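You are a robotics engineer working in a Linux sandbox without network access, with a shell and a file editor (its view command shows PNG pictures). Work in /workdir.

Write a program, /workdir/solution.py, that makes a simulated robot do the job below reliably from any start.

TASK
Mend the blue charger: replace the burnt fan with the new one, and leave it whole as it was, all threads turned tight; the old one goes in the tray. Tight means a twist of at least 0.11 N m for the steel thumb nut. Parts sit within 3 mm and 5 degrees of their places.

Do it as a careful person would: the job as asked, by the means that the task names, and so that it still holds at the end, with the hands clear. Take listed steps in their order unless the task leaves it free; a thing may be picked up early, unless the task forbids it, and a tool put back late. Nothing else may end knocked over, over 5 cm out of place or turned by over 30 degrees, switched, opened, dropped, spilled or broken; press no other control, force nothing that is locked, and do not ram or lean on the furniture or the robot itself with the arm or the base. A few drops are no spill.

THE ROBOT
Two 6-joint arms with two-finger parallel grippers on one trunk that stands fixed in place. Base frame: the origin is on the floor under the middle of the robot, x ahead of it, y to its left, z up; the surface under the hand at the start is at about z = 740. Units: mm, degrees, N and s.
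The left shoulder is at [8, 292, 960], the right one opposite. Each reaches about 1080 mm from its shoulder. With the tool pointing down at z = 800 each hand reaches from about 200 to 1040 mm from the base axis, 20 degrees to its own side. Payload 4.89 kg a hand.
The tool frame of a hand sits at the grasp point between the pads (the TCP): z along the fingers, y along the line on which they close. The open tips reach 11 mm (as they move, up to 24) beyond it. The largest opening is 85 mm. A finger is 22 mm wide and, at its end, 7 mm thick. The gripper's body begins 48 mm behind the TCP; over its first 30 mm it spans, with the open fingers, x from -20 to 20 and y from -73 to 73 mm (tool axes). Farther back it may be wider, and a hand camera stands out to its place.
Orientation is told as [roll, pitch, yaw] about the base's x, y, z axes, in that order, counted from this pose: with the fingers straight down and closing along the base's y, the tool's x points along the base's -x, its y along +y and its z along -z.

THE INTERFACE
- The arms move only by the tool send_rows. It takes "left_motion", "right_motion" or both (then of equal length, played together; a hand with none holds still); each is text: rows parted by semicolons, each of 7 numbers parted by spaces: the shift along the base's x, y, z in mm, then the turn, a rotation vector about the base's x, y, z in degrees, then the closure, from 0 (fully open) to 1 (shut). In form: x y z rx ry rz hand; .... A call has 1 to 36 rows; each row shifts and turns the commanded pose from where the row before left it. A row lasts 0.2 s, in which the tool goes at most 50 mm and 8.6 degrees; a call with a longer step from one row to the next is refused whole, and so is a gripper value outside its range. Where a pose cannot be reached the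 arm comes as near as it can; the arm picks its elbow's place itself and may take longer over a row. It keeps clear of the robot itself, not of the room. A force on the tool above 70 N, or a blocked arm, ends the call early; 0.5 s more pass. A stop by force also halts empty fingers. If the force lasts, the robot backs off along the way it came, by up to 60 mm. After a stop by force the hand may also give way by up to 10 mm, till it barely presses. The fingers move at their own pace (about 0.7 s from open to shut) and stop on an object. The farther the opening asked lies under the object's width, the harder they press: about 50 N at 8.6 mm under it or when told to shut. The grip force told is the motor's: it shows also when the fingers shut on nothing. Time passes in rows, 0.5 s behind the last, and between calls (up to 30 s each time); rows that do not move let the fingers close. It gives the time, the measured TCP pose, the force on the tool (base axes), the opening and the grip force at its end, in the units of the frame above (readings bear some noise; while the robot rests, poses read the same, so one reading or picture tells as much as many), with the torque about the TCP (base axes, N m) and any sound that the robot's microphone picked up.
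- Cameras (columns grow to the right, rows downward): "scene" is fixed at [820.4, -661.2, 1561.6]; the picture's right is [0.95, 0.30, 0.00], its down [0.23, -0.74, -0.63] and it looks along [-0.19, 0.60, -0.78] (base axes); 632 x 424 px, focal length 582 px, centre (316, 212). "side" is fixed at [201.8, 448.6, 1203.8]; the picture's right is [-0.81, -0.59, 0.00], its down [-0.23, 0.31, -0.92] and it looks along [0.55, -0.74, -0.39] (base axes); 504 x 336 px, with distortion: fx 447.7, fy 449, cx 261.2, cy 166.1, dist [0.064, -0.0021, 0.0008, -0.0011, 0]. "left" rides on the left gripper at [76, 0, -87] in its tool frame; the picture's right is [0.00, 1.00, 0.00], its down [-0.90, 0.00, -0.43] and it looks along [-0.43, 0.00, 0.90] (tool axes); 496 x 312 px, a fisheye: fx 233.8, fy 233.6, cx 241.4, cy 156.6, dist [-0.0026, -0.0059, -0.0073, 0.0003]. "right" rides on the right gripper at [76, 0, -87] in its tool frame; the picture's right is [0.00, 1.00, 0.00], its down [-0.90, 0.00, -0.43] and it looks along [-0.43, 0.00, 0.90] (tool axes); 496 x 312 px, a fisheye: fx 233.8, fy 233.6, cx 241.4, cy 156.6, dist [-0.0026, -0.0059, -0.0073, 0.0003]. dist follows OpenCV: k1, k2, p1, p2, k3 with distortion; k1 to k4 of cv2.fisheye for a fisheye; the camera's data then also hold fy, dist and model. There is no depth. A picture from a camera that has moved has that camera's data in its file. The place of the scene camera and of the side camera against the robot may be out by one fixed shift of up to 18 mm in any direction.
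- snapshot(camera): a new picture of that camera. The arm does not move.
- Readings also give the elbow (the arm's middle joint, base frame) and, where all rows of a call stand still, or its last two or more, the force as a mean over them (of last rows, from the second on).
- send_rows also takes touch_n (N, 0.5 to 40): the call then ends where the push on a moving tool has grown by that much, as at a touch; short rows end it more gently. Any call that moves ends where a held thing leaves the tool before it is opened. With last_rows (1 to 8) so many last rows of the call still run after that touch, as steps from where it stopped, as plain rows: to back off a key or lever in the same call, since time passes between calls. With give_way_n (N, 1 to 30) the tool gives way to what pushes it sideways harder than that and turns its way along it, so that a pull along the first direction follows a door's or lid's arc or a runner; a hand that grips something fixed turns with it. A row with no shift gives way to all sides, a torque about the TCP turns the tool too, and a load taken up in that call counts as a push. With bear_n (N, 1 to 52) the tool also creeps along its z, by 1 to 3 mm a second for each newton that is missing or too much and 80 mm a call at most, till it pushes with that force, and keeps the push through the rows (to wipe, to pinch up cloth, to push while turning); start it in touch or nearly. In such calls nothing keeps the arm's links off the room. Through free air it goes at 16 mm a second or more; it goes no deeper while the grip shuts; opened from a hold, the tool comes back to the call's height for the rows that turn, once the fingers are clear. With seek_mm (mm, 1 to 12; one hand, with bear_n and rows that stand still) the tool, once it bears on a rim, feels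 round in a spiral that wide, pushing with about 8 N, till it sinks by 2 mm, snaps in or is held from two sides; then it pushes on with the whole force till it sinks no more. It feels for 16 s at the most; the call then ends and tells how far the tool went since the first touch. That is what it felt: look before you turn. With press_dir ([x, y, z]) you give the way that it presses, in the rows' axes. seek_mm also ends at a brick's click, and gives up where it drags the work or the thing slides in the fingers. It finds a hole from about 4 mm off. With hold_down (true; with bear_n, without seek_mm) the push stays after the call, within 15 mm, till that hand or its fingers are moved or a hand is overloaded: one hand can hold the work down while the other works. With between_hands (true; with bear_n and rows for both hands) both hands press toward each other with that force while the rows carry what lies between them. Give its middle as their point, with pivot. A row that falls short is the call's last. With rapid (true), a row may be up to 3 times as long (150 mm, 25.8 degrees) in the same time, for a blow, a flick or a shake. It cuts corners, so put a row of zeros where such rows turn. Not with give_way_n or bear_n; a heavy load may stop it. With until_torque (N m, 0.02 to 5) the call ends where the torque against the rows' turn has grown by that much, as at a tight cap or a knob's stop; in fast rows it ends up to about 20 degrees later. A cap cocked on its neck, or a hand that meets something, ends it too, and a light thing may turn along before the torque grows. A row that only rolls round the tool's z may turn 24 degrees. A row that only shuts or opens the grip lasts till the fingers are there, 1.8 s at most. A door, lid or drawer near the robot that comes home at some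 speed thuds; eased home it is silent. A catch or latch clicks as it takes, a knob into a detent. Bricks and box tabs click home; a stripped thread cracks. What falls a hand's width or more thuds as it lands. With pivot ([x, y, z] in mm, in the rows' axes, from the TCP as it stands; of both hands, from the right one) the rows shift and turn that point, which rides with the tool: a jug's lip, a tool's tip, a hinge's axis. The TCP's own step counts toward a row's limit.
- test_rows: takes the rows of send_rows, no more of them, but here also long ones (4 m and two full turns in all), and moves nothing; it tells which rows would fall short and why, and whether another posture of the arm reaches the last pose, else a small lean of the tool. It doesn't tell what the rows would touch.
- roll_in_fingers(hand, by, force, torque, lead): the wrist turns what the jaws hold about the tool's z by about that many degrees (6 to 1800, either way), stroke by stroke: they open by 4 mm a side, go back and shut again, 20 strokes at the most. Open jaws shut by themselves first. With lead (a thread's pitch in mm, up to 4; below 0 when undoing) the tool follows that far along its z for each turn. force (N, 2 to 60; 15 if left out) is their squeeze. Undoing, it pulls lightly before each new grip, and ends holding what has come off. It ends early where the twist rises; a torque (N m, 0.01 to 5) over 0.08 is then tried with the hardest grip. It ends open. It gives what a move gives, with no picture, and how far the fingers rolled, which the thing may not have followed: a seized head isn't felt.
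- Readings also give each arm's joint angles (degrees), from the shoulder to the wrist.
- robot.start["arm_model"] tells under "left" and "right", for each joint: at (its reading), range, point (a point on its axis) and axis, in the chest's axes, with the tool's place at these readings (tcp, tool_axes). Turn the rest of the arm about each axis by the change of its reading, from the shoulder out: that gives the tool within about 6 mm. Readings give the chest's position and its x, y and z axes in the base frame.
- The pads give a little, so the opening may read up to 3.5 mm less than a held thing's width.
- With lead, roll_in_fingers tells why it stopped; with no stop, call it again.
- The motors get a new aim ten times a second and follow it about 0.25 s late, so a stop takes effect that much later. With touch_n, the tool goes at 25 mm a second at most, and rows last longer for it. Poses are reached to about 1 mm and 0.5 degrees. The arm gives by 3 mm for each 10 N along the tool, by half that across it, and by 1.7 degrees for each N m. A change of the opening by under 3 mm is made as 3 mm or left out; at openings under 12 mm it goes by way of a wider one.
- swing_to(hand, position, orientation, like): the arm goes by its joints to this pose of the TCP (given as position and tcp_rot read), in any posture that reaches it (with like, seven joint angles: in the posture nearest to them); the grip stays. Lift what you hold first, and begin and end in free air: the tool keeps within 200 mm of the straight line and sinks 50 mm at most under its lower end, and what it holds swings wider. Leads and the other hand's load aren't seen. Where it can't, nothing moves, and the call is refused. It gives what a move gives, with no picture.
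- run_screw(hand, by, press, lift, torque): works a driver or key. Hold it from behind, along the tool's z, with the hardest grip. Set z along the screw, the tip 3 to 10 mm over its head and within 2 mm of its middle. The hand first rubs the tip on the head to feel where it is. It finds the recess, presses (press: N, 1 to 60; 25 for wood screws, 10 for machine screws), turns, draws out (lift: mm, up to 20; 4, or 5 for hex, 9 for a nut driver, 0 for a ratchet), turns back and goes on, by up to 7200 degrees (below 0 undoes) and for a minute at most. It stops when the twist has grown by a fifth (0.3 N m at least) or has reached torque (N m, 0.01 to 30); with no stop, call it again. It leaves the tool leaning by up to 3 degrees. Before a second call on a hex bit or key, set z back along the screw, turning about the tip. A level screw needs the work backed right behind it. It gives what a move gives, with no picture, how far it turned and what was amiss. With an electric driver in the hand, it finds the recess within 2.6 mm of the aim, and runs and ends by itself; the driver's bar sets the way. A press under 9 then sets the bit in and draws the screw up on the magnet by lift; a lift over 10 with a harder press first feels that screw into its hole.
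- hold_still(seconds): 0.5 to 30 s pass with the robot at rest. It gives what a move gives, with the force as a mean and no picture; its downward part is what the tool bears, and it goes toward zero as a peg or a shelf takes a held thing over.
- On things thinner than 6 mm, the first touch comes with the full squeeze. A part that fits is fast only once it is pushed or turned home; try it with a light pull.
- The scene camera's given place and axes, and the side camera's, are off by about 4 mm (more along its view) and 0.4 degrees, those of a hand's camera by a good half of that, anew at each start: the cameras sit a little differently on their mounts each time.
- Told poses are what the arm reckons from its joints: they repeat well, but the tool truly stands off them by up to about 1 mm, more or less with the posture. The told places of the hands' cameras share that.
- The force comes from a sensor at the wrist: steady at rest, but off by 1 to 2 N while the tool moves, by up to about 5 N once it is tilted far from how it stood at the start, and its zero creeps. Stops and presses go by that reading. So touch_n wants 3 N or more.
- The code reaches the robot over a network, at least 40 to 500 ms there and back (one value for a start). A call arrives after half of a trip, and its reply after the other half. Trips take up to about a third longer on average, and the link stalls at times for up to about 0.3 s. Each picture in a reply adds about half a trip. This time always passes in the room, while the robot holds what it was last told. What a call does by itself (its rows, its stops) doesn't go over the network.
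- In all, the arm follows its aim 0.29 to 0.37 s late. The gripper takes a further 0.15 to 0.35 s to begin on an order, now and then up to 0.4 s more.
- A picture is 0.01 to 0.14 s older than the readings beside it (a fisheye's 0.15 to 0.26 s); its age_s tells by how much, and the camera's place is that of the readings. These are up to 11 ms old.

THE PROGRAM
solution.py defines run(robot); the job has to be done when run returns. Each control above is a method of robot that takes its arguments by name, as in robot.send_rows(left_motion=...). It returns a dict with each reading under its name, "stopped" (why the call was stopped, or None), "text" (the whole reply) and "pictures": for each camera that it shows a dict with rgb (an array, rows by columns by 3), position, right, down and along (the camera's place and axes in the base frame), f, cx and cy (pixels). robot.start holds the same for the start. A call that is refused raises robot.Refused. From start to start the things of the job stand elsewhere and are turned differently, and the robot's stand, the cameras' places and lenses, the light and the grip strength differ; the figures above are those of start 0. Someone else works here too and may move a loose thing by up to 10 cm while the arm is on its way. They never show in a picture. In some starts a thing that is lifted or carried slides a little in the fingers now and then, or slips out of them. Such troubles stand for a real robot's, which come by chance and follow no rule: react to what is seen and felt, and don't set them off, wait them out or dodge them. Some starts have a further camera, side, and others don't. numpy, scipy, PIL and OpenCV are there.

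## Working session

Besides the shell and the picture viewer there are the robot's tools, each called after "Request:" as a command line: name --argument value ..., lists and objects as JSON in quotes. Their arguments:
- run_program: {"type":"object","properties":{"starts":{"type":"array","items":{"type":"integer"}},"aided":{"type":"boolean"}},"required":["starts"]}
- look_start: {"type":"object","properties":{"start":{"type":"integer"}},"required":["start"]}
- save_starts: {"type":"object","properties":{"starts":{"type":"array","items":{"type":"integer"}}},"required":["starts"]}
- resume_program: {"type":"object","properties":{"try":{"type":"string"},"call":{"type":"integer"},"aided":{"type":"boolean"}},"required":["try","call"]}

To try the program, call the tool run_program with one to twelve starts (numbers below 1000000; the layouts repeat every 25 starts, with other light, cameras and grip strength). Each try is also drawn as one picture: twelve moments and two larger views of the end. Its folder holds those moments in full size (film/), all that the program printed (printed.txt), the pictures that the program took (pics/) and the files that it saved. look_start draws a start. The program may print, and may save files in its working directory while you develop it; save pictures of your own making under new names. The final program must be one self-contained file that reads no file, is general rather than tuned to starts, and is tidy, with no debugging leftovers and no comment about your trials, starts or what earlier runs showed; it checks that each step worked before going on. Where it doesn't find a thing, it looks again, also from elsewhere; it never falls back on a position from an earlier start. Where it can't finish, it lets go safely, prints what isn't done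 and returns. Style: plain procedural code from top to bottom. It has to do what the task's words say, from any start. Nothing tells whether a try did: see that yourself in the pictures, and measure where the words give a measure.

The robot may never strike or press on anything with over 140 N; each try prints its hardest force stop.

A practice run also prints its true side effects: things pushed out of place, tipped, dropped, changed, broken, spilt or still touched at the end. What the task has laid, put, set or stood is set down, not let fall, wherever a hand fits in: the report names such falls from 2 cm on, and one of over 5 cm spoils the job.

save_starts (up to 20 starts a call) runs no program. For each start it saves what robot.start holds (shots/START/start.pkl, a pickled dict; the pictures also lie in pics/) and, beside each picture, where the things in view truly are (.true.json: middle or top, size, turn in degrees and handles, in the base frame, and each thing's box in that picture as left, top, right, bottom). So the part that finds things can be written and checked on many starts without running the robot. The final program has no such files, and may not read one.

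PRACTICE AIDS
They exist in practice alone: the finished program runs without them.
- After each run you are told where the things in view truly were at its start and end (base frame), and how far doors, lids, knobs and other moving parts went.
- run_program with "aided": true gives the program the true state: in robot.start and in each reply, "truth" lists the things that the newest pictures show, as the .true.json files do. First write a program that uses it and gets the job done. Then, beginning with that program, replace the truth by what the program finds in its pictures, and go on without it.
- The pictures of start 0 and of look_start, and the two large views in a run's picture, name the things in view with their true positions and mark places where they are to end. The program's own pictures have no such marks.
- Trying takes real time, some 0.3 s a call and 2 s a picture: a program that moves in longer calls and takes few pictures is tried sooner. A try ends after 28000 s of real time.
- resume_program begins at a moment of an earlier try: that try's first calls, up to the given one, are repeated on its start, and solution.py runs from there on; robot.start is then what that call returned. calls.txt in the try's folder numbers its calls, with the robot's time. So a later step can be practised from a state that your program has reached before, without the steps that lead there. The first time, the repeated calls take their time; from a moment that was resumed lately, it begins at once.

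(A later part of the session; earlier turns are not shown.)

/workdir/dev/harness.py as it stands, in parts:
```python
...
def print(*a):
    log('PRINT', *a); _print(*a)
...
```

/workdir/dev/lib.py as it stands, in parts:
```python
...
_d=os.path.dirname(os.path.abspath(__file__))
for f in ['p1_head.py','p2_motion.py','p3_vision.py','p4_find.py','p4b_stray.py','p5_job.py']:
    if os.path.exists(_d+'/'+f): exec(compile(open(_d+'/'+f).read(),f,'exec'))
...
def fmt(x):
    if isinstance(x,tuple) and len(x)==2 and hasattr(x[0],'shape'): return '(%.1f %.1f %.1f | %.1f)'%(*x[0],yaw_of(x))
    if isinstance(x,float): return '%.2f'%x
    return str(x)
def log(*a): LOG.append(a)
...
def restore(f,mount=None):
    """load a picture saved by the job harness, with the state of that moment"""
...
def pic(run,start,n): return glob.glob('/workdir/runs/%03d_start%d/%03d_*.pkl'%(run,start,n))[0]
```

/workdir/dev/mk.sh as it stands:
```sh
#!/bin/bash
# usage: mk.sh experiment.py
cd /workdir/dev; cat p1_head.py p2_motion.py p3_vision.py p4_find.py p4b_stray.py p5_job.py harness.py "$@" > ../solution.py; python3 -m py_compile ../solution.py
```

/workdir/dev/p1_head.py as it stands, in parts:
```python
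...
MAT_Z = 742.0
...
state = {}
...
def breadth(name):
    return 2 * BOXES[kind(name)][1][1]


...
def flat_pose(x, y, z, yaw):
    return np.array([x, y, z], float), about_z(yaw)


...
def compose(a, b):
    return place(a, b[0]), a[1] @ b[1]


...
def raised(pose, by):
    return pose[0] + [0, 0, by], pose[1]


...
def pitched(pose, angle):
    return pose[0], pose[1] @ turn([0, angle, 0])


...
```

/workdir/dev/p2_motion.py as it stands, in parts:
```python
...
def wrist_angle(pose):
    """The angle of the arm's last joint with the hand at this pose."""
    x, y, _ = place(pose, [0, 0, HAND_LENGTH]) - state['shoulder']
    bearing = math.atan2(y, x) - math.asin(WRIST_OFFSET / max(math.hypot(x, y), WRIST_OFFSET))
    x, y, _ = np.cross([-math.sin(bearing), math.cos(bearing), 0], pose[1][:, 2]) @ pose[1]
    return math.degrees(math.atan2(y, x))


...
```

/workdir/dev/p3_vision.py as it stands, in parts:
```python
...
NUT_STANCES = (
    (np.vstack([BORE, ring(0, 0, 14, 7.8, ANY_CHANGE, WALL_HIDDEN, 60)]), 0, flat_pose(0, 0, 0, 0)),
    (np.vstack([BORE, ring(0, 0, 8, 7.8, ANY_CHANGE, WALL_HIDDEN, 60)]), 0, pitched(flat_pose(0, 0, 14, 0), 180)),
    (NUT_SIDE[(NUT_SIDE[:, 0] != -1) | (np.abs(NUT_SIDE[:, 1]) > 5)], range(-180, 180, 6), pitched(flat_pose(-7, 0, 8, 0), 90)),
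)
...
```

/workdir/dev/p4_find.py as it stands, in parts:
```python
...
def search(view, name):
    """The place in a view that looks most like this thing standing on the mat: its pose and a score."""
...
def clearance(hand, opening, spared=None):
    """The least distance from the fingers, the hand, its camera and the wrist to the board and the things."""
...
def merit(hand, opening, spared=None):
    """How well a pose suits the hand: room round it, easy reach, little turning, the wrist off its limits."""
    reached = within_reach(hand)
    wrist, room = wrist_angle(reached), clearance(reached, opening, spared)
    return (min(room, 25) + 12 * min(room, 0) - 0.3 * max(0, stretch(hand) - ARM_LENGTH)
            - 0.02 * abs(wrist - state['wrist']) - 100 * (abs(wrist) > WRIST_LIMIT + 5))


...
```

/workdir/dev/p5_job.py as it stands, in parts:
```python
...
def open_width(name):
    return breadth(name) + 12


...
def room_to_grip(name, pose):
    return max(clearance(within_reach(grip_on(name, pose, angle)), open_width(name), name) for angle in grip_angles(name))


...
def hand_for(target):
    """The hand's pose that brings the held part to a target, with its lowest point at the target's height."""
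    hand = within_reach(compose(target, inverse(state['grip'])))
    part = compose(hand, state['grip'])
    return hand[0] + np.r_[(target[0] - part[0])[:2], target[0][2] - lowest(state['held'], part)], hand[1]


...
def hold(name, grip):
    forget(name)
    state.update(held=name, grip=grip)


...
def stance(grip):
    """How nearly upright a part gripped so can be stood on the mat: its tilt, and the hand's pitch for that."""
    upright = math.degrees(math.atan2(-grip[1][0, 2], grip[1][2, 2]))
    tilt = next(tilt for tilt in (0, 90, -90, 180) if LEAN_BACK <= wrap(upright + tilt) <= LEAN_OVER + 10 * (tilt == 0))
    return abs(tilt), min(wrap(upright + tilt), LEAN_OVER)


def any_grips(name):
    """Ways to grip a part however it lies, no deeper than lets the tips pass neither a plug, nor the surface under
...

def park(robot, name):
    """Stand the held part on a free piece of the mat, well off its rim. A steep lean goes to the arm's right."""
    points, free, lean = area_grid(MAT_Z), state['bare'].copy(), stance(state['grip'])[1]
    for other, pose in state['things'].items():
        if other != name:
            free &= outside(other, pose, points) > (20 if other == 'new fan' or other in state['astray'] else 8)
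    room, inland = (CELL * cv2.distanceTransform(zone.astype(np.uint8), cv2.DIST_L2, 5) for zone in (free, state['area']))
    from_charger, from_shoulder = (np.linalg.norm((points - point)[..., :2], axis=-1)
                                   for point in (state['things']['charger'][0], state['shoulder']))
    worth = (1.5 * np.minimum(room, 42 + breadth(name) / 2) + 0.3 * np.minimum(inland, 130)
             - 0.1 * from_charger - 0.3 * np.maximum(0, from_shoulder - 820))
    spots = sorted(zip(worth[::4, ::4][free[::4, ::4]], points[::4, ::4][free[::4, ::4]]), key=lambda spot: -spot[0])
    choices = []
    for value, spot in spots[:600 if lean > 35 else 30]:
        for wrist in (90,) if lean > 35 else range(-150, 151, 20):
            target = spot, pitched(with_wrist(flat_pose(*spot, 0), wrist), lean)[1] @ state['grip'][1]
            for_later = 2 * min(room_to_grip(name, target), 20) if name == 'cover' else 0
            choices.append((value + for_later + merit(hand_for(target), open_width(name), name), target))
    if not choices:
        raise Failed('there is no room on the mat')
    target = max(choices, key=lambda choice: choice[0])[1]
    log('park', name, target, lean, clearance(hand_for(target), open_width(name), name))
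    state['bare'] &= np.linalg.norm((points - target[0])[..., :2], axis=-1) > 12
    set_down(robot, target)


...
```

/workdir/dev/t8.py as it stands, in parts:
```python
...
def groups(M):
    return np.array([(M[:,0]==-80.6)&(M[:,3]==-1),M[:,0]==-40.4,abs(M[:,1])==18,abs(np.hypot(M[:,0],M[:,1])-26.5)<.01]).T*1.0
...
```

View /workdir/v/a.png

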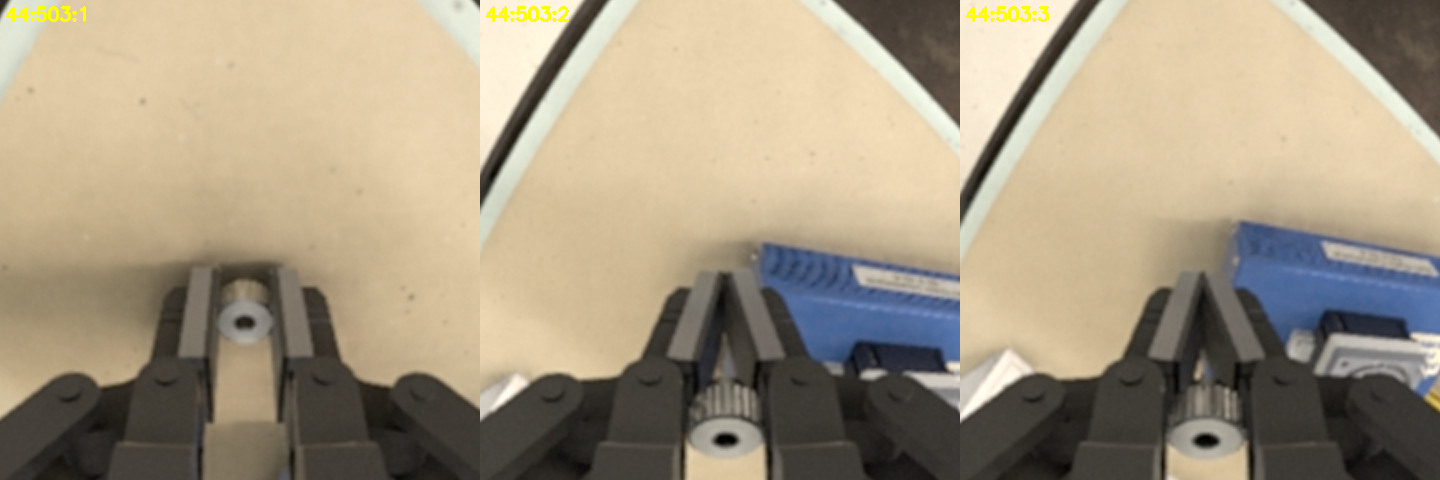

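```bash
cd /workdir/dev; cat ed.py; python3 - <<'E'
import re
s=open('p5_job.py').read()
old='''def park(robot, name):'''
new='''def room_for_later(name, target):
    """How well a part that is put down at this target could be gripped again: the cover, or a part on its side."""
    x, y, z = target[1][:, 2]
    if abs(z) < 0.5:
        from_top = flat_pose(*target[0][:2], MAT_Z + 18 + breadth(name) / 2, math.degrees(math.atan2(-y, -x)))
        return merit(pitched(from_top, -20), open_width(name), name) - 20 * (abs(wrist_angle(from_top)) > 130)
    return 2 * min(room_to_grip(name, target), 20) if name == 'cover' else 0


def park(robot, name):'''
s=s.replace(old,new)
s=s.replace('''            for_later = 2 * min(room_to_grip(name, target), 20) if name == 'cover' else 0
            choices.append((value + for_later + merit(hand_for(target), open_width(name), name), target))
''','''            choices.append((value + room_for_later(name, target) + merit(hand_for(target), open_width(name), name), target))
''')
open('p5_job.py','w').write(s)
E
cat > t61.py <<'E'
from lib import *
import time
# after each lying-nut fetch that cannot stand it up: where would park put it, and what is the best next grip?
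for run,s,n in [(43,501,63),(43,501,80),(43,501,97),(43,501,114),(43,503,62)]:
    vs=[restore(pic(run,s,k)) for k in range(n-7,n+1)]
    import re
    l=[l for l in open('/workdir/runs/%03d_start%d/log.txt'%(run,s)) if ' p%d nut stances'%n in l][0]
    m=re.search(r'\(([-\d.]+) ([-\d.]+) ([-\d.]+) \| ([-\d.]+)\)',l)
    name=min(state['astray'])
    state['things'][name]=compose(flat_pose(*map(float,m.groups())),NUT_STANCES[2][2])
    def best():
        return max(any_grips(name),key=lambda w:w[2]+merit(w[0],open_width(name),name))
    hand,grip,val=best(); print(s,n,'first',fmt(hand),stance(grip))
    state['wrist']=wrist_angle(hand); hold(name,grip)
    got=[]
    set_down=lambda robot,target: got.append(target)
    import lib; lib.set_down=set_down
    t=time.time(); park(None,name); t=time.time()-t
    state['held']=None; state['things'][name]=raised(got[0],8)
    hand,grip,val=best(); print('   ',got[0][0],got[0][1][:,2],'next',fmt(hand),stance(grip),'%.0f'%wrist_angle(hand),'%.0f'%clearance(hand,28,name),'%.1fs'%t)
E
python3 t61.py
```

```text
def sub(f, a, b):
    s = open(f).read()
    assert s.count(a) == 1, (f, a, s.count(a))
    open(f, 'w').write(s.replace(a, b))
def between(f, a, b, new):
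    s = open(f).read()
    i = s.index(a); j = s.index(b, i)
    open(f, 'w').write(s[:i] + new + s[j:])
501 63 first (736.1 -224.5 767.7 | 0.0) (90, 10.0)
    [550. -10. 742.] [-1.    0.04  0.  ] next (532.9 -9.4 768.5 | -2.1) (0, 62.0) 34 54 0.4s
501 80 first (548.0 -0.5 766.1 | -36.0) (90, 0.0)
    [ 750. -240.  742.] [ 0.07 -1.    0.  ] next (751.1 -257.1 768.5 | 93.8) (0, 62.0) -99 50 0.4s
501 97 first (558.0 -69.0 766.1 | -6.0) (90, 0.0)
    [ 750. -240.  742.] [ 0.07 -1.    0.  ] next (751.1 -257.1 768.5 | 93.8) (0, 62.0) -99 50 0.4s
501 114 first (545.5 -131.5 766.1 | -12.0) (90, 0.0)
    [ 750. -240.  742.] [ 0.07 -1.    0.  ] next (751.1 -257.1 768.5 | 93.8) (0, 62.0) -99 50 0.4s
503 62 first (654.0 -131.0 766.1 | 24.0) (90, 0.0)
    [ 850. -140.  742.] [ 0.18 -0.98  0.  ] next (853.1 -156.8 768.5 | 100.4) (0, 62.0) -97 47 0.4s
```

```bash
cd /workdir/dev; ./mk.sh
```

```text
(no output)
```

Request:
run_program --starts '[513,514,515,516,517,518,519,520,521,522,523,524]'

```text
start 513: the program ran to its end; ended at 806 s after 385 calls; force stops 0; side effects: none; picture: runs/045_start513/film.png
truly, at the start (base frame, mm): blue charger middle [681.0, -78.0, 795.0], turned -119.0 degrees; new fan middle [771.0, -275.0, 754.0], turned -112.0 degrees; white dust filter middle [681.0, -78.0, 828.0], turned -119.0 degrees; grey finger guard middle [681.0, -78.0, 837.0], turned -119.0 degrees; steel thumb nut middle [672.0, -44.0, 848.0], turned -119.0 degrees; steel thumb nut middle [691.0, -112.0, 848.0], turned -119.0 degrees; burnt fan middle [679.0, -82.0, 810.0], turned -119.0 degrees; tray top [709.0, 90.0, 746.0], turned -90.0 degrees; silver finned converter middle [694.0, 211.0, 752.0], turned 3.0 degrees; brown return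 box right front ear middle [606.0, 300.0, 741.0], turned to -0.0 degrees (shut 90.0, open 0.0); brown return box right side middle [676.0, 300.0, 741.0], turned to 0.0 degrees (shut 90.0, open 0.0); tray middle [709.0, 90.0, 754.0], turned -90.0 degrees; brown return box right back ear middle [743.0, 300.0, 741.0], turned to 0.0 degrees (shut 90.0, open 0.0); brown return box front wall middle [607.0, 400.0, 741.0], turned to -0.0 degrees (shut 90.0, open 0.0); brown return box wall top middle [585.0, 400.0, 741.0], turned to -0.0 degrees (shut 90.0, open 0.0); brown return box middle [676.0, 400.0, 741.0], turned -90.0 degrees
truly, at the end (base frame, mm): blue charger middle [681.0, -78.0, 795.0], turned -119.0 degrees; new fan middle [679.0, -82.0, 810.0], turned -119.0 degrees; white dust filter middle [681.0, -78.0, 828.0], turned -119.0 degrees; grey finger guard middle [681.0, -78.0, 837.0], turned -119.0 degrees; steel thumb nut middle [671.0, -44.0, 848.0], turned -32.0 degrees; steel thumb nut middle [691.0, -112.0, 848.0], turned 161.0 degrees; burnt fan middle [709.0, 90.0, 758.0], turned -90.0 degrees; tray top [709.0, 90.0, 746.0], turned -90.0 degrees; tray middle [709.0, 90.0, 754.0], turned -90.0 degrees; silver finned converter middle [694.0, 211.0, 752.0], turned 3.0 degrees; fan leaflet middle [990.0, -68.0, 874.0], turned -108.0 degrees; brown return box right side middle [676.0, 300.0, 741.0], turned to 0.0 degrees (shut 90.0, open 0.0); brown return box inner wall middle [563.0, 400.0, 741.0], turned to 0.0 degrees (shut 90.0, open 0.0); brown return box right back ear middle [743.0, 300.0, 741.0], turned to 0.0 degrees (shut 90.0, open 0.0); brown return box wall top middle [585.0, 400.0, 741.0], turned to -0.0 degrees (shut 90.0, open 0.0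); brown return box left front ear middle [606.0, 501.0, 741.0], turned to -0.0 degrees (shut 90.0, open 0.0)
truly, parts that move: brown return box right front ear turns from 90 (shut) to 0 (open) degrees: -0 at the start, -0 to -0 on the way, -0 at the end; brown return box right side turns from 90 (shut) to 0 (open) degrees: 0 at the start, 0 to 0 on the way, 0 at the end; brown return box right back ear turns from 90 (shut) to 0 (open) degrees: 0 at the start, 0 to 0 on the way, 0 at the end; brown return box front wall turns from 90 (shut) to 0 (open) degrees: -0 at the start, -0 to -0 on the way, -0 at the end; brown return box wall top turns from 90 (shut) to 0 (open) degrees: -0 at the start, -0 to -0 on the way, -0 at the end; brown return box inner wall turns from 90 (shut) to 0 (open) degrees: 0 at the start, 0 to 0 on the way, 0 at the end; brown return box left front ear turns from 90 (shut) to 0 (open) degrees: -0 at the start, -0 to -0 on the way, -0 at the end; brown return box left side turns from 90 (shut) to 0 (open) degrees: 0 at the start, 0 to 0 on the way, 0 at the end
Done: the new fan is in, both nuts are tight and the burnt fan is in the tray.

start 514: the program ran to its end; ended at 1166 s after 550 calls; force stops 0; side effects: none; picture: runs/045_start514/film.png
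truly, at the start (base frame, mm): blue charger middle [680.0, -178.0, 795.0], turned -108.0 degrees; new fan middle [664.0, -337.0, 754.0], turned -68.0 degrees; white dust filter middle [680.0, -178.0, 828.0], turned -108.0 degrees; grey finger guard middle [680.0, -178.0, 837.0], turned -108.0 degrees; steel thumb nut middle [663.0, -147.0, 848.0], turned -108.0 degrees; steel thumb nut middle [696.0, -209.0, 848.0], turned -108.0 degrees; burnt fan middle [678.0, -182.0, 810.0], turned -108.0 degrees; tray top [709.0, 40.0, 746.0], turned -90.0 degrees; silver finned converter middle [694.0, 161.0, 752.0], turned 3.0 degrees; brown return box right front ear middle [607.0, 250.0, 741.0], turned to -0.0 degrees (shut 90.0, open 0.0); tray middle [709.0, 40.0, 754.0], turned -90.0 degrees; brown return box right side middle [676.0, 250.0, 741.0], turned to 0.0 degrees (shut 90.0, open 0.0); brown return box inner wall middle [563.0, 350.0, 741.0], turned to 0.0 degrees (shut 90.0, open 0.0); brown return box wall top middle [585.0, 350.0, 741.0], turned to -0.0 degrees (shut 90.0, open 0.0); brown return box front wall middle [607.0, 350.0, 741.0], turned to -0.0 degrees (shut 90.0, open 0.0); brown return box right back ear middle [743.0, 250.0, 741.0], turned to 0.0 degrees (shut 90.0, open 0.0)
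truly, at the end (base frame, mm): blue charger middle [680.0, -178.0, 795.0], turned -107.0 degrees; new fan middle [679.0, -183.0, 810.0], turned -107.0 degrees; white dust filter middle [680.0, -178.0, 828.0], turned -107.0 degrees; grey finger guard middle [680.0, -178.0, 837.0], turned -107.0 degrees; steel thumb nut middle [664.0, -147.0, 848.0], turned 169.0 degrees; steel thumb nut middle [696.0, -209.0, 848.0], turned 71.0 degrees; burnt fan middle [710.0, 40.0, 758.0], turned -90.0 degrees; tray top [709.0, 40.0, 746.0], turned -90.0 degrees; tray middle [709.0, 40.0, 754.0], turned -90.0 degrees; silver finned converter middle [694.0, 161.0, 752.0], turned 3.0 degrees; fan leaflet middle [949.0, -121.0, 874.0], turned -98.0 degrees; brown return box right side middle [676.0, 250.0, 741.0], turned to 0.0 degrees (shut 90.0, open 0.0); brown return box right back ear middle [743.0, 250.0, 741.0], turned to 0.0 degrees (shut 90.0, open 0.0); brown return box left front ear middle [606.0, 451.0, 741.0], turned to -0.0 degrees (shut 90.0, open 0.0); brown return box right front ear middle [607.0, 250.0, 741.0], turned to -0.0 degrees (shut 90.0, open 0.0); brown return box inner wall middle [563.0, 350.0, 741.0], turned to 0.0 degrees (shut 90.0, open 0.0)
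truly, parts that move: brown return box right front ear turns from 90 (shut) to 0 (open) degrees: -0 at the start, -0 to -0 on the way, -0 at the end; brown return box right side turns from 90 (shut) to 0 (open) degrees: 0 at the start, 0 to 0 on the way, 0 at the end; brown return box inner wall turns from 90 (shut) to 0 (open) degrees: 0 at the start, 0 to 0 on the way, 0 at the end; brown return box wall top turns from 90 (shut) to 0 (open) degrees: -0 at the start, -0 to -0 on the way, -0 at the end; brown return box front wall turns from 90 (shut) to 0 (open) degrees: -0 at the start, -0 to -0 on the way, -0 at the end; brown return box right back ear turns from 90 (shut) to 0 (open) degrees: 0 at the start, 0 to 0 on the way, 0 at the end; brown return box left front ear turns from 90 (shut) to 0 (open) degrees: -0 at the start, -0 to -0 on the way, -0 at the end; brown return box left side turns from 90 (shut) to 0 (open) degrees: 0 at the start, 0 to 0 on the way, 0 at the end
Mishap: the nut 2 has moved.
Done: the new fan is in, both nuts are tight and the burnt fan is in the tray.

start 515: the program ran to its end; ended at 778 s after 376 calls; force stops 0; side effects: none; picture: runs/045_start515/film.png
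truly, at the start (base frame, mm): blue charger middle [883.0, -63.0, 795.0], turned -123.0 degrees; new fan middle [728.0, -75.0, 754.0], turned -150.0 degrees; white dust filter middle [883.0, -63.0, 828.0], turned -123.0 degrees; grey finger guard middle [883.0, -63.0, 837.0], turned -123.0 degrees; steel thumb nut middle [876.0, -29.0, 848.0], turned -123.0 degrees; steel thumb nut middle [891.0, -98.0, 848.0], turned -123.0 degrees; burnt fan middle [881.0, -67.0, 810.0], turned -123.0 degrees; tray top [809.0, 140.0, 746.0], turned -90.0 degrees; silver finned converter middle [794.0, 261.0, 752.0], turned 3.0 degrees; brown return box right front ear middle [706.0, 350.0, 741.0], turned to -0.0 degrees (shut 90.0, open 0.0); brown return box right side middle [776.0, 350.0, 741.0], turned to 0.0 degrees (shut 90.0, open 0.0); tray middle [809.0, 140.0, 754.0], turned -90.0 degrees; brown return box wall top middle [685.0, 450.0, 741.0], turned to -0.0 degrees (shut 90.0, open 0.0); brown return box inner wall middle [663.0, 450.0, 741.0], turned to 0.0 degrees (shut 90.0, open 0.0); brown return box front wall middle [707.0, 450.0, 741.0], turned to -0.0 degrees (shut 90.0, open 0.0); brown return box right back ear middle [843.0, 350.0, 741.0], turned to 0.0 degrees (shut 90.0, open 0.0)
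truly, at the end (base frame, mm): blue charger middle [883.0, -64.0, 795.0], turned -124.0 degrees; new fan middle [880.0, -68.0, 810.0], turned -123.0 degrees; white dust filter middle [883.0, -63.0, 828.0], turned -124.0 degrees; grey finger guard middle [883.0, -63.0, 837.0], turned -124.0 degrees; steel thumb nut middle [876.0, -29.0, 848.0], turned -30.0 degrees; steel thumb nut middle [890.0, -98.0, 848.0], turned 135.0 degrees; burnt fan middle [809.0, 140.0, 758.0], turned -90.0 degrees; tray top [809.0, 140.0, 746.0], turned -90.0 degrees; tray middle [809.0, 140.0, 754.0], turned -90.0 degrees; silver finned converter middle [794.0, 261.0, 752.0], turned 3.0 degrees; brown return box right side middle [776.0, 350.0, 741.0], turned to 0.0 degrees (shut 90.0, open 0.0); brown return box right back ear middle [843.0, 350.0, 741.0], turned to 0.0 degrees (shut 90.0, open 0.0); brown return box right front ear middle [706.0, 350.0, 741.0], turned to -0.0 degrees (shut 90.0, open 0.0); brown return box right lid wing middle [909.0, 360.0, 741.0], turned to 0.0 degrees (shut 90.0, open 0.0); fan leaflet middle [1143.0, -12.0, 874.0], turned -82.0 degrees; brown return box inner wall middle [663.0, 450.0, 741.0], turned to 0.0 degrees (shut 90.0, open 0.0)
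truly, parts that move: brown return box right front ear turns from 90 (shut) to 0 (open) degrees: -0 at the start, -0 to -0 on the way, -0 at the end; brown return box right side turns from 90 (shut) to 0 (open) degrees: 0 at the start, 0 to 0 on the way, 0 at the end; brown return box wall top turns from 90 (shut) to 0 (open) degrees: -0 at the start, -0 to -0 on the way, -0 at the end; brown return box inner wall turns from 90 (shut) to 0 (open) degrees: 0 at the start, 0 to 0 on the way, 0 at the end; brown return box front wall turns from 90 (shut) to 0 (open) degrees: -0 at the start, -0 to -0 on the way, -0 at the end; brown return box right back ear turns from 90 (shut) to 0 (open) degrees: 0 at the start, 0 to 0 on the way, 0 at the end; brown return box left front ear turns from 90 (shut) to 0 (open) degrees: -0 at the start, -0 to -0 on the way, -0 at the end; brown return box right lid wing turns from 90 (shut) to 0 (open) degrees: 0 at the start, 0 to 0 on the way, 0 at the end
Done: the new fan is in, both nuts are tight and the burnt fan is in the tray.

start 516: the program ran to its end; ended at 736 s after 386 calls; force stops 0; side effects: none; picture: runs/045_start516/film.png
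truly, at the start (base frame, mm): blue charger middle [625.0, -71.0, 795.0], turned -89.0 degrees; new fan middle [868.0, -68.0, 754.0], turned -153.0 degrees; white dust filter middle [625.0, -71.0, 828.0], turned -89.0 degrees; grey finger guard middle [625.0, -71.0, 837.0], turned -89.0 degrees; steel thumb nut middle [600.0, -46.0, 848.0], turned -89.0 degrees; steel thumb nut middle [651.0, -95.0, 848.0], turned -89.0 degrees; burnt fan middle [625.0, -75.0, 810.0], turned -89.0 degrees; tray top [710.0, 140.0, 746.0], turned -90.0 degrees; tray middle [710.0, 140.0, 754.0], turned -90.0 degrees; silver finned converter middle [694.0, 260.0, 752.0], turned 3.0 degrees; brown return box right front ear middle [607.0, 350.0, 741.0], turned to -0.0 degrees (shut 90.0, open 0.0); brown return box right side middle [676.0, 349.0, 741.0], turned to 0.0 degrees (shut 90.0, open 0.0); brown return box right back ear middle [743.0, 350.0, 741.0], turned to 0.0 degrees (shut 90.0, open 0.0)
truly, at the end (base frame, mm): blue charger middle [625.0, -71.0, 795.0], turned -89.0 degrees; new fan middle [625.0, -75.0, 810.0], turned -89.0 degrees; white dust filter middle [625.0, -70.0, 828.0], turned -89.0 degrees; grey finger guard middle [625.0, -70.0, 837.0], turned -89.0 degrees; steel thumb nut middle [599.0, -46.0, 848.0], turned 11.0 degrees; steel thumb nut middle [650.0, -95.0, 848.0], turned 157.0 degrees; burnt fan middle [710.0, 140.0, 758.0], turned -90.0 degrees; tray top [710.0, 140.0, 746.0], turned -90.0 degrees; tray middle [710.0, 140.0, 754.0], turned -90.0 degrees; silver finned converter middle [694.0, 260.0, 752.0], turned 3.0 degrees; brown return box inner wall middle [563.0, 450.0, 741.0], turned to 0.0 degrees (shut 90.0, open 0.0); brown return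 box right side middle [676.0, 349.0, 741.0], turned to 0.0 degrees (shut 90.0, open 0.0); brown return box right back ear middle [743.0, 350.0, 741.0], turned to 0.0 degrees (shut 90.0, open 0.0); brown return box wall top middle [585.0, 450.0, 741.0], turned to -0.0 degrees (shut 90.0, open 0.0); brown return box front wall middle [608.0, 450.0, 741.0], turned to -0.0 degrees (shut 90.0, open 0.0); brown return box right front ear middle [607.0, 350.0, 741.0], turned to -0.0 degrees (shut 90.0, open 0.0)
truly, parts that move: brown return box right front ear turns from 90 (shut) to 0 (open) degrees: -0 at the start, -0 to -0 on the way, -0 at the end; brown return box right side turns from 90 (shut) to 0 (open) degrees: 0 at the start, 0 to 0 on the way, 0 at the end; brown return box right back ear turns from 90 (shut) to 0 (open) degrees: 0 at the start, 0 to 0 on the way, 0 at the end; brown return box inner wall turns from 90 (shut) to 0 (open) degrees: 0 at the start, 0 to 0 on the way, 0 at the end; brown return box wall top turns from 90 (shut) to 0 (open) degrees: -0 at the start, -0 to -0 on the way, -0 at the end; brown return box front wall turns from 90 (shut) to 0 (open) degrees: -0 at the start, -0 to -0 on the way, -0 at the end; brown return box left front ear turns from 90 (shut) to 0 (open) degrees: -0 at the start, -0 to -0 on the way, -0 at the end; brown return box left side turns from 90 (shut) to 0 (open) degrees: 0 at the start, 0 to 0 on the way, 0 at the end
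Done: the new fan is in, both nuts are tight and the burnt fan is in the tray.

start 517: the program ran to its end; ended at 1270 s after 653 calls; force stops 0; side effects: none; picture: runs/045_start517/film.png
truly, at the start (base frame, mm): blue charger middle [878.0, -199.0, 795.0], turned -76.0 degrees; new fan middle [612.0, -269.0, 754.0], turned -110.0 degrees; white dust filter middle [878.0, -199.0, 828.0], turned -76.0 degrees; grey finger guard middle [878.0, -199.0, 837.0], turned -76.0 degrees; steel thumb nut middle [848.0, -180.0, 848.0], turned -76.0 degrees; steel thumb nut middle [908.0, -217.0, 848.0], turned -76.0 degrees; burnt fan middle [879.0, -203.0, 810.0], turned -76.0 degrees; tray top [691.0, -123.0, 746.0], turned 29.0 degrees; brown return box right front ear middle [657.0, 250.0, 741.0], turned to -0.0 degrees (shut 90.0, open 0.0); silver finned converter middle [744.0, 160.0, 752.0], turned 3.0 degrees; brown return box inner wall middle [613.0, 350.0, 741.0], turned to 0.0 degrees (shut 90.0, open 0.0); brown return box right side middle [726.0, 249.0, 741.0], turned to 0.0 degrees (shut 90.0, open 0.0); brown return box wall top middle [635.0, 350.0, 741.0], turned to -0.0 degrees (shut 90.0, open 0.0); brown return box front wall middle [658.0, 350.0, 741.0], turned to -0.0 degrees (shut 90.0, open 0.0); brown return box middle [726.0, 350.0, 741.0], turned -90.0 degrees; brown return box right back ear middle [793.0, 250.0, 741.0], turned to 0.0 degrees (shut 90.0, open 0.0)
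truly, at the end (base frame, mm): blue charger middle [877.0, -199.0, 795.0], turned -76.0 degrees; new fan middle [879.0, -204.0, 810.0], turned -76.0 degrees; white dust filter middle [878.0, -199.0, 828.0], turned -76.0 degrees; grey finger guard middle [877.0, -199.0, 837.0], turned -76.0 degrees; steel thumb nut middle [847.0, -181.0, 848.0], turned 110.0 degrees; steel thumb nut middle [908.0, -217.0, 848.0], turned 68.0 degrees; burnt fan middle [692.0, -122.0, 758.0], turned -152.0 degrees; tray top [691.0, -123.0, 746.0], turned 28.0 degrees; tray middle [691.0, -123.0, 754.0], turned 28.0 degrees; brown return box inner wall middle [613.0, 350.0, 741.0], turned to 0.0 degrees (shut 90.0, open 0.0); brown return box left front ear middle [657.0, 450.0, 741.0], turned to -0.0 degrees (shut 90.0, open 0.0); brown return box wall top middle [635.0, 350.0, 741.0], turned to -0.0 degrees (shut 90.0, open 0.0); fan leaflet middle [1092.0, -114.0, 874.0], turned -97.0 degrees; silver finned converter middle [744.0, 160.0, 752.0], turned 3.0 degrees; brown return box front wall middle [658.0, 350.0, 741.0], turned to -0.0 degrees (shut 90.0, open 0.0); brown return box left side middle [726.0, 451.0, 741.0], turned to 0.0 degrees (shut 90.0, open 0.0)
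truly, parts that move: brown return box right front ear turns from 90 (shut) to 0 (open) degrees: -0 at the start, -0 to -0 on the way, -0 at the end; brown return box inner wall turns from 90 (shut) to 0 (open) degrees: 0 at the start, 0 to 0 on the way, 0 at the end; brown return box right side turns from 90 (shut) to 0 (open) degrees: 0 at the start, 0 to 0 on the way, 0 at the end; brown return box wall top turns from 90 (shut) to 0 (open) degrees: -0 at the start, -0 to -0 on the way, -0 at the end; brown return box front wall turns from 90 (shut) to 0 (open) degrees: -0 at the start, -0 to -0 on the way, -0 at the end; brown return box right back ear turns from 90 (shut) to 0 (open) degrees: 0 at the start, 0 to 0 on the way, 0 at the end; brown return box left front ear turns from 90 (shut) to 0 (open) degrees: -0 at the start, -0 to -0 on the way, -0 at the end; brown return box left side turns from 90 (shut) to 0 (open) degrees: 0 at the start, 0 to 0 on the way, 0 at the end
Mishap: the nut 1 did not come to stand.
Done: the new fan is in, both nuts are tight and the burnt fan is in the tray.

start 518: the program ran to its end; ended at 754 s after 377 calls; force stops 0; side effects: none; picture: runs/045_start518/film.png
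truly, at the start (base frame, mm): blue charger middle [779.0, -194.0, 795.0], turned -62.0 degrees; new fan middle [834.0, -375.0, 754.0], turned -148.0 degrees; white dust filter middle [779.0, -194.0, 828.0], turned -62.0 degrees; grey finger guard middle [779.0, -194.0, 837.0], turned -62.0 degrees; steel thumb nut middle [745.0, -183.0, 848.0], turned -62.0 degrees; steel thumb nut middle [813.0, -204.0, 848.0], turned -62.0 degrees; burnt fan middle [781.0, -198.0, 810.0], turned -62.0 degrees; tray top [810.0, -10.0, 746.0], turned -90.0 degrees; brown return box right front ear middle [707.0, 200.0, 741.0], turned to -0.0 degrees (shut 90.0, open 0.0); brown return box inner wall middle [663.0, 300.0, 741.0], turned to 0.0 degrees (shut 90.0, open 0.0); brown return box wall top middle [685.0, 300.0, 741.0], turned to -0.0 degrees (shut 90.0, open 0.0); brown return box front wall middle [707.0, 300.0, 741.0], turned to -0.0 degrees (shut 90.0, open 0.0); brown return box right side middle [776.0, 200.0, 741.0], turned to 0.0 degrees (shut 90.0, open 0.0); silver finned converter middle [794.0, 111.0, 752.0], turned 3.0 degrees; brown return box middle [776.0, 300.0, 741.0], turned -90.0 degrees; brown return box right back ear middle [843.0, 200.0, 741.0], turned to 0.0 degrees (shut 90.0, open 0.0)
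truly, at the end (base frame, mm): blue charger middle [779.0, -194.0, 795.0], turned -62.0 degrees; new fan middle [781.0, -198.0, 810.0], turned -62.0 degrees; white dust filter middle [778.0, -194.0, 828.0], turned -62.0 degrees; grey finger guard middle [778.0, -194.0, 837.0], turned -62.0 degrees; steel thumb nut middle [745.0, -184.0, 848.0], turned 105.0 degrees; steel thumb nut middle [813.0, -204.0, 848.0], turned -138.0 degrees; burnt fan middle [810.0, -9.0, 758.0], turned -90.0 degrees; tray top [810.0, -10.0, 746.0], turned -90.0 degrees; tray middle [810.0, -10.0, 754.0], turned -90.0 degrees; silver finned converter middle [794.0, 111.0, 752.0], turned 3.0 degrees; fan leaflet middle [1048.0, -169.0, 874.0], turned -101.0 degrees; brown return box right side middle [776.0, 200.0, 741.0], turned to 0.0 degrees (shut 90.0, open 0.0); brown return box right back ear middle [843.0, 200.0, 741.0], turned to 0.0 degrees (shut 90.0, open 0.0); brown return box right front ear middle [707.0, 200.0, 741.0], turned to -0.0 degrees (shut 90.0, open 0.0); brown return box right lid wing middle [909.0, 210.0, 741.0], turned to 0.0 degrees (shut 90.0, open 0.0); brown return box left front ear middle [706.0, 401.0, 741.0], turned to -0.0 degrees (shut 90.0, open 0.0)
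truly, parts that move: brown return box right front ear turns from 90 (shut) to 0 (open) degrees: -0 at the start, -0 to -0 on the way, -0 at the end; brown return box inner wall turns from 90 (shut) to 0 (open) degrees: 0 at the start, 0 to 0 on the way, 0 at the end; brown return box wall top turns from 90 (shut) to 0 (open) degrees: -0 at the start, -0 to -0 on the way, -0 at the end; brown return box front wall turns from 90 (shut) to 0 (open) degrees: -0 at the start, -0 to -0 on the way, -0 at the end; brown return box right side turns from 90 (shut) to 0 (open) degrees: 0 at the start, 0 to 0 on the way, 0 at the end; brown return box right back ear turns from 90 (shut) to 0 (open) degrees: 0 at the start, 0 to 0 on the way, 0 at the end; brown return box left front ear turns from 90 (shut) to 0 (open) degrees: -0 at the start, -0 to -0 on the way, -0 at the end; brown return box right lid wing turns from 90 (shut) to 0 (open) degrees: 0 at the start, 0 to 0 on the way, 0 at the end
Done: the new fan is in, both nuts are tight and the burnt fan is in the tray.

start 519: the program ran to its end; ended at 765 s after 384 calls; force stops 0; side effects: none; picture: runs/045_start519/film.png
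truly, at the start (base frame, mm): blue charger middle [639.0, -22.0, 795.0], turned -95.0 degrees; new fan middle [762.0, -203.0, 754.0], turned 7.0 degrees; white dust filter middle [639.0, -22.0, 828.0], turned -95.0 degrees; grey finger guard middle [639.0, -22.0, 837.0], turned -95.0 degrees; steel thumb nut middle [617.0, 5.0, 848.0], turned -95.0 degrees; steel thumb nut middle [662.0, -49.0, 848.0], turned -95.0 degrees; burnt fan middle [639.0, -27.0, 810.0], turned -95.0 degrees; tray top [710.0, 140.0, 746.0], turned -90.0 degrees; silver finned converter middle [694.0, 260.0, 752.0], turned 3.0 degrees; brown return box right front ear middle [607.0, 350.0, 741.0], turned to -0.0 degrees (shut 90.0, open 0.0); tray middle [710.0, 140.0, 754.0], turned -90.0 degrees; brown return box right side middle [676.0, 349.0, 741.0], turned to 0.0 degrees (shut 90.0, open 0.0); brown return box right back ear middle [743.0, 350.0, 741.0], turned to 0.0 degrees (shut 90.0, open 0.0); brown return box inner wall middle [563.0, 450.0, 741.0], turned to 0.0 degrees (shut 90.0, open 0.0); brown return box wall top middle [585.0, 450.0, 741.0], turned to -0.0 degrees (shut 90.0, open 0.0); brown return box front wall middle [608.0, 450.0, 741.0], turned to -0.0 degrees (shut 90.0, open 0.0)
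truly, at the end (base frame, mm): blue charger middle [639.0, -22.0, 795.0], turned -95.0 degrees; new fan middle [638.0, -26.0, 810.0], turned -95.0 degrees; white dust filter middle [640.0, -22.0, 828.0], turned -95.0 degrees; grey finger guard middle [640.0, -22.0, 837.0], turned -95.0 degrees; steel thumb nut middle [617.0, 5.0, 848.0], turned 36.0 degrees; steel thumb nut middle [662.0, -49.0, 848.0], turned -2.0 degrees; burnt fan middle [710.0, 140.0, 758.0], turned -90.0 degrees; tray top [710.0, 140.0, 746.0], turned -90.0 degrees; tray middle [710.0, 140.0, 754.0], turned -90.0 degrees; silver finned converter middle [694.0, 260.0, 752.0], turned 3.0 degrees; fan leaflet middle [955.0, -43.0, 874.0], turned -83.0 degrees; brown return box inner wall middle [563.0, 450.0, 741.0], turned to 0.0 degrees (shut 90.0, open 0.0); brown return box right side middle [676.0, 349.0, 741.0], turned to 0.0 degrees (shut 90.0, open 0.0); brown return box right back ear middle [743.0, 350.0, 741.0], turned to 0.0 degrees (shut 90.0, open 0.0); brown return box wall top middle [585.0, 450.0, 741.0], turned to -0.0 degrees (shut 90.0, open 0.0); brown return box front wall middle [608.0, 450.0, 741.0], turned to -0.0 degrees (shut 90.0, open 0.0)
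truly, parts that move: brown return box right front ear turns from 90 (shut) to 0 (open) degrees: -0 at the start, -0 to -0 on the way, -0 at the end; brown return box right side turns from 90 (shut) to 0 (open) degrees: 0 at the start, 0 to 0 on the way, 0 at the end; brown return box right back ear turns from 90 (shut) to 0 (open) degrees: 0 at the start, 0 to 0 on the way, 0 at the end; brown return box inner wall turns from 90 (shut) to 0 (open) degrees: 0 at the start, 0 to 0 on the way, 0 at the end; brown return box wall top turns from 90 (shut) to 0 (open) degrees: -0 at the start, -0 to -0 on the way, -0 at the end; brown return box front wall turns from 90 (shut) to 0 (open) degrees: -0 at the start, -0 to -0 on the way, -0 at the end; brown return box left front ear turns from 90 (shut) to 0 (open) degrees: -0 at the start, -0 to -0 on the way, -0 at the end; brown return box left side turns from 90 (shut) to 0 (open) degrees: 0 at the start, 0 to 0 on the way, 0 at the end
Done: the new fan is in, both nuts are tight and the burnt fan is in the tray.

start 520: the program ran to its end; ended at 709 s after 373 calls; force stops 0; side effects: none; picture: runs/045_start520/film.png
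truly, at the start (base frame, mm): blue charger middle [835.0, -42.0, 795.0], turned -92.0 degrees; new fan middle [621.0, -45.0, 754.0], turned -52.0 degrees; white dust filter middle [835.0, -42.0, 828.0], turned -92.0 degrees; grey finger guard middle [835.0, -42.0, 837.0], turned -92.0 degrees; steel thumb nut middle [811.0, -17.0, 848.0], turned -92.0 degrees; steel thumb nut middle [859.0, -68.0, 848.0], turned -92.0 degrees; burnt fan middle [835.0, -47.0, 810.0], turned -92.0 degrees; tray top [709.0, 140.0, 746.0], turned -90.0 degrees; tray middle [709.0, 140.0, 754.0], turned -90.0 degrees; silver finned converter middle [694.0, 261.0, 752.0], turned 3.0 degrees; brown return box right front ear middle [606.0, 350.0, 741.0], turned to -0.0 degrees (shut 90.0, open 0.0); three-legged ferrite core middle [705.0, -705.0, 769.0], turned -87.0 degrees; brown return box right side middle [676.0, 350.0, 741.0], turned to 0.0 degrees (shut 90.0, open 0.0); yellow primary coil middle [790.0, -710.0, 752.0], turned -95.0 degrees
truly, at the end (base frame, mm): blue charger middle [834.0, -43.0, 795.0], turned -92.0 degrees; new fan middle [835.0, -47.0, 810.0], turned -92.0 degrees; white dust filter middle [834.0, -43.0, 828.0], turned -91.0 degrees; grey finger guard middle [834.0, -43.0, 837.0], turned -91.0 degrees; steel thumb nut middle [810.0, -17.0, 848.0], turned 11.0 degrees; steel thumb nut middle [859.0, -69.0, 848.0], turned 4.0 degrees; burnt fan middle [710.0, 141.0, 758.0], turned -90.0 degrees; tray top [709.0, 140.0, 746.0], turned -90.0 degrees; tray middle [709.0, 140.0, 754.0], turned -90.0 degrees; silver finned converter middle [694.0, 261.0, 752.0], turned 3.0 degrees; brown return box inner wall middle [563.0, 450.0, 741.0], turned to 0.0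 degrees (shut 90.0, open 0.0); brown return box right side middle [676.0, 350.0, 741.0], turned to 0.0 degrees (shut 90.0, open 0.0); brown return box right back ear middle [743.0, 350.0, 741.0], turned to 0.0 degrees (shut 90.0, open 0.0); brown return box wall top middle [585.0, 450.0, 741.0], turned to -0.0 degrees (shut 90.0, open 0.0); brown return box front wall middle [607.0, 450.0, 741.0], turned to -0.0 degrees (shut 90.0, open 0.0); brown return box right front ear middle [606.0, 350.0, 741.0], turned to -0.0 degrees (shut 90.0, open 0.0)
truly, parts that move: brown return box right front ear turns from 90 (shut) to 0 (open) degrees: -0 at the start, -0 to -0 on the way, -0 at the end; brown return box right side turns from 90 (shut) to 0 (open) degrees: 0 at the start, 0 to 0 on the way, 0 at the end; brown return box inner wall turns from 90 (shut) to 0 (open) degrees: 0 at the start, 0 to 0 on the way, 0 at the end; brown return box wall top turns from 90 (shut) to 0 (open) degrees: -0 at the start, -0 to -0 on the way, -0 at the end; brown return box front wall turns from 90 (shut) to 0 (open) degrees: -0 at the start, -0 to -0 on the way, -0 at the end; brown return box left front ear turns from 90 (shut) to 0 (open) degrees: -0 at the start, -0 to -0 on the way, -0 at the end; brown return box left side turns from 90 (shut) to 0 (open) degrees: 0 at the start, 0 to 0 on the way, 0 at the end; brown return box right back ear turns from 90 (shut) to 0 (open) degrees: 0 at the start, 0 to 0 on the way, 0 at the end
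Done: the new fan is in, both nuts are tight and the burnt fan is in the tray.

start 521: the program ran to its end; ended at 1481 s after 721 calls; force stops 0; side effects: none; picture: runs/045_start521/film.png
truly, at the start (base frame, mm): blue charger middle [743.0, -95.0, 795.0], turned -134.0 degrees; new fan middle [735.0, -263.0, 754.0], turned 131.0 degrees; white dust filter middle [743.0, -95.0, 828.0], turned -134.0 degrees; grey finger guard middle [743.0, -95.0, 837.0], turned -134.0 degrees; steel thumb nut middle [742.0, -60.0, 848.0], turned -134.0 degrees; steel thumb nut middle [743.0, -130.0, 848.0], turned -134.0 degrees; burnt fan middle [739.0, -98.0, 810.0], turned -134.0 degrees; tray top [710.0, 90.0, 746.0], turned -90.0 degrees; silver finned converter middle [694.0, 210.0, 752.0], turned 3.0 degrees; brown return box right front ear middle [607.0, 300.0, 741.0], turned to -0.0 degrees (shut 90.0, open 0.0); brown return box right side middle [676.0, 299.0, 741.0], turned to 0.0 degrees (shut 90.0, open 0.0); tray middle [710.0, 90.0, 754.0], turned -90.0 degrees; brown return box right back ear middle [743.0, 300.0, 741.0], turned to 0.0 degrees (shut 90.0, open 0.0); brown return box front wall middle [608.0, 400.0, 741.0], turned to -0.0 degrees (shut 90.0, open 0.0); brown return box middle [676.0, 400.0, 741.0], turned -90.0 degrees; brown return box right lid wing middle [809.0, 310.0, 741.0], turned to 0.0 degrees (shut 90.0, open 0.0)
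truly, at the end (base frame, mm): blue charger middle [742.0, -95.0, 795.0], turned -134.0 degrees; new fan middle [739.0, -98.0, 810.0], turned -134.0 degrees; white dust filter middle [742.0, -95.0, 828.0], turned -134.0 degrees; grey finger guard middle [742.0, -95.0, 837.0], turned -134.0 degrees; steel thumb nut middle [742.0, -60.0, 848.0], turned -59.0 degrees; steel thumb nut middle [743.0, -131.0, 848.0], turned 109.0 degrees; burnt fan middle [709.0, 91.0, 758.0], turned -90.0 degrees; tray top [710.0, 90.0, 746.0], turned -90.0 degrees; tray middle [710.0, 90.0, 754.0], turned -90.0 degrees; silver finned converter middle [694.0, 210.0, 752.0], turned 3.0 degrees; brown return box inner wall middle [563.0, 400.0, 741.0], turned to 0.0 degrees (shut 90.0, open 0.0); brown return box right side middle [676.0, 299.0, 741.0], turned to 0.0 degrees (shut 90.0, open 0.0); brown return box right back ear middle [743.0, 300.0, 741.0], turned to 0.0 degrees (shut 90.0, open 0.0); brown return box wall top middle [585.0, 400.0, 741.0], turned to -0.0 degrees (shut 90.0, open 0.0); brown return box left front ear middle [607.0, 500.0, 741.0], turned to -0.0 degrees (shut 90.0, open 0.0); brown return box right front ear middle [607.0, 300.0, 741.0], turned to -0.0 degrees (shut 90.0, open 0.0)
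truly, parts that move: brown return box right front ear turns from 90 (shut) to 0 (open) degrees: -0 at the start, -0 to -0 on the way, -0 at the end; brown return box right side turns from 90 (shut) to 0 (open) degrees: 0 at the start, 0 to 0 on the way, 0 at the end; brown return box right back ear turns from 90 (shut) to 0 (open) degrees: 0 at the start, 0 to 0 on the way, 0 at the end; brown return box front wall turns from 90 (shut) to 0 (open) degrees: -0 at the start, -0 to -0 on the way, -0 at the end; brown return box right lid wing turns from 90 (shut) to 0 (open) degrees: 0 at the start, 0 to 0 on the way, 0 at the end; brown return box inner wall turns from 90 (shut) to 0 (open) degrees: 0 at the start, 0 to 0 on the way, 0 at the end; brown return box wall top turns from 90 (shut) to 0 (open) degrees: -0 at the start, -0 to -0 on the way, -0 at the end; brown return box left front ear turns from 90 (shut) to 0 (open) degrees: -0 at the start, -0 to -0 on the way, -0 at the end
Mishap: the nut 1 has moved.
Mishap: the nut 1 slipped out of the fingers.
Mishap: the nut 1 slipped out of the fingers.
Done: the new fan is in, both nuts are tight and the burnt fan is in the tray.

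start 522: the program ran to its end; ended at 1529 s after 922 calls; force stops 0; side effects: none; picture: runs/045_start522/film.png
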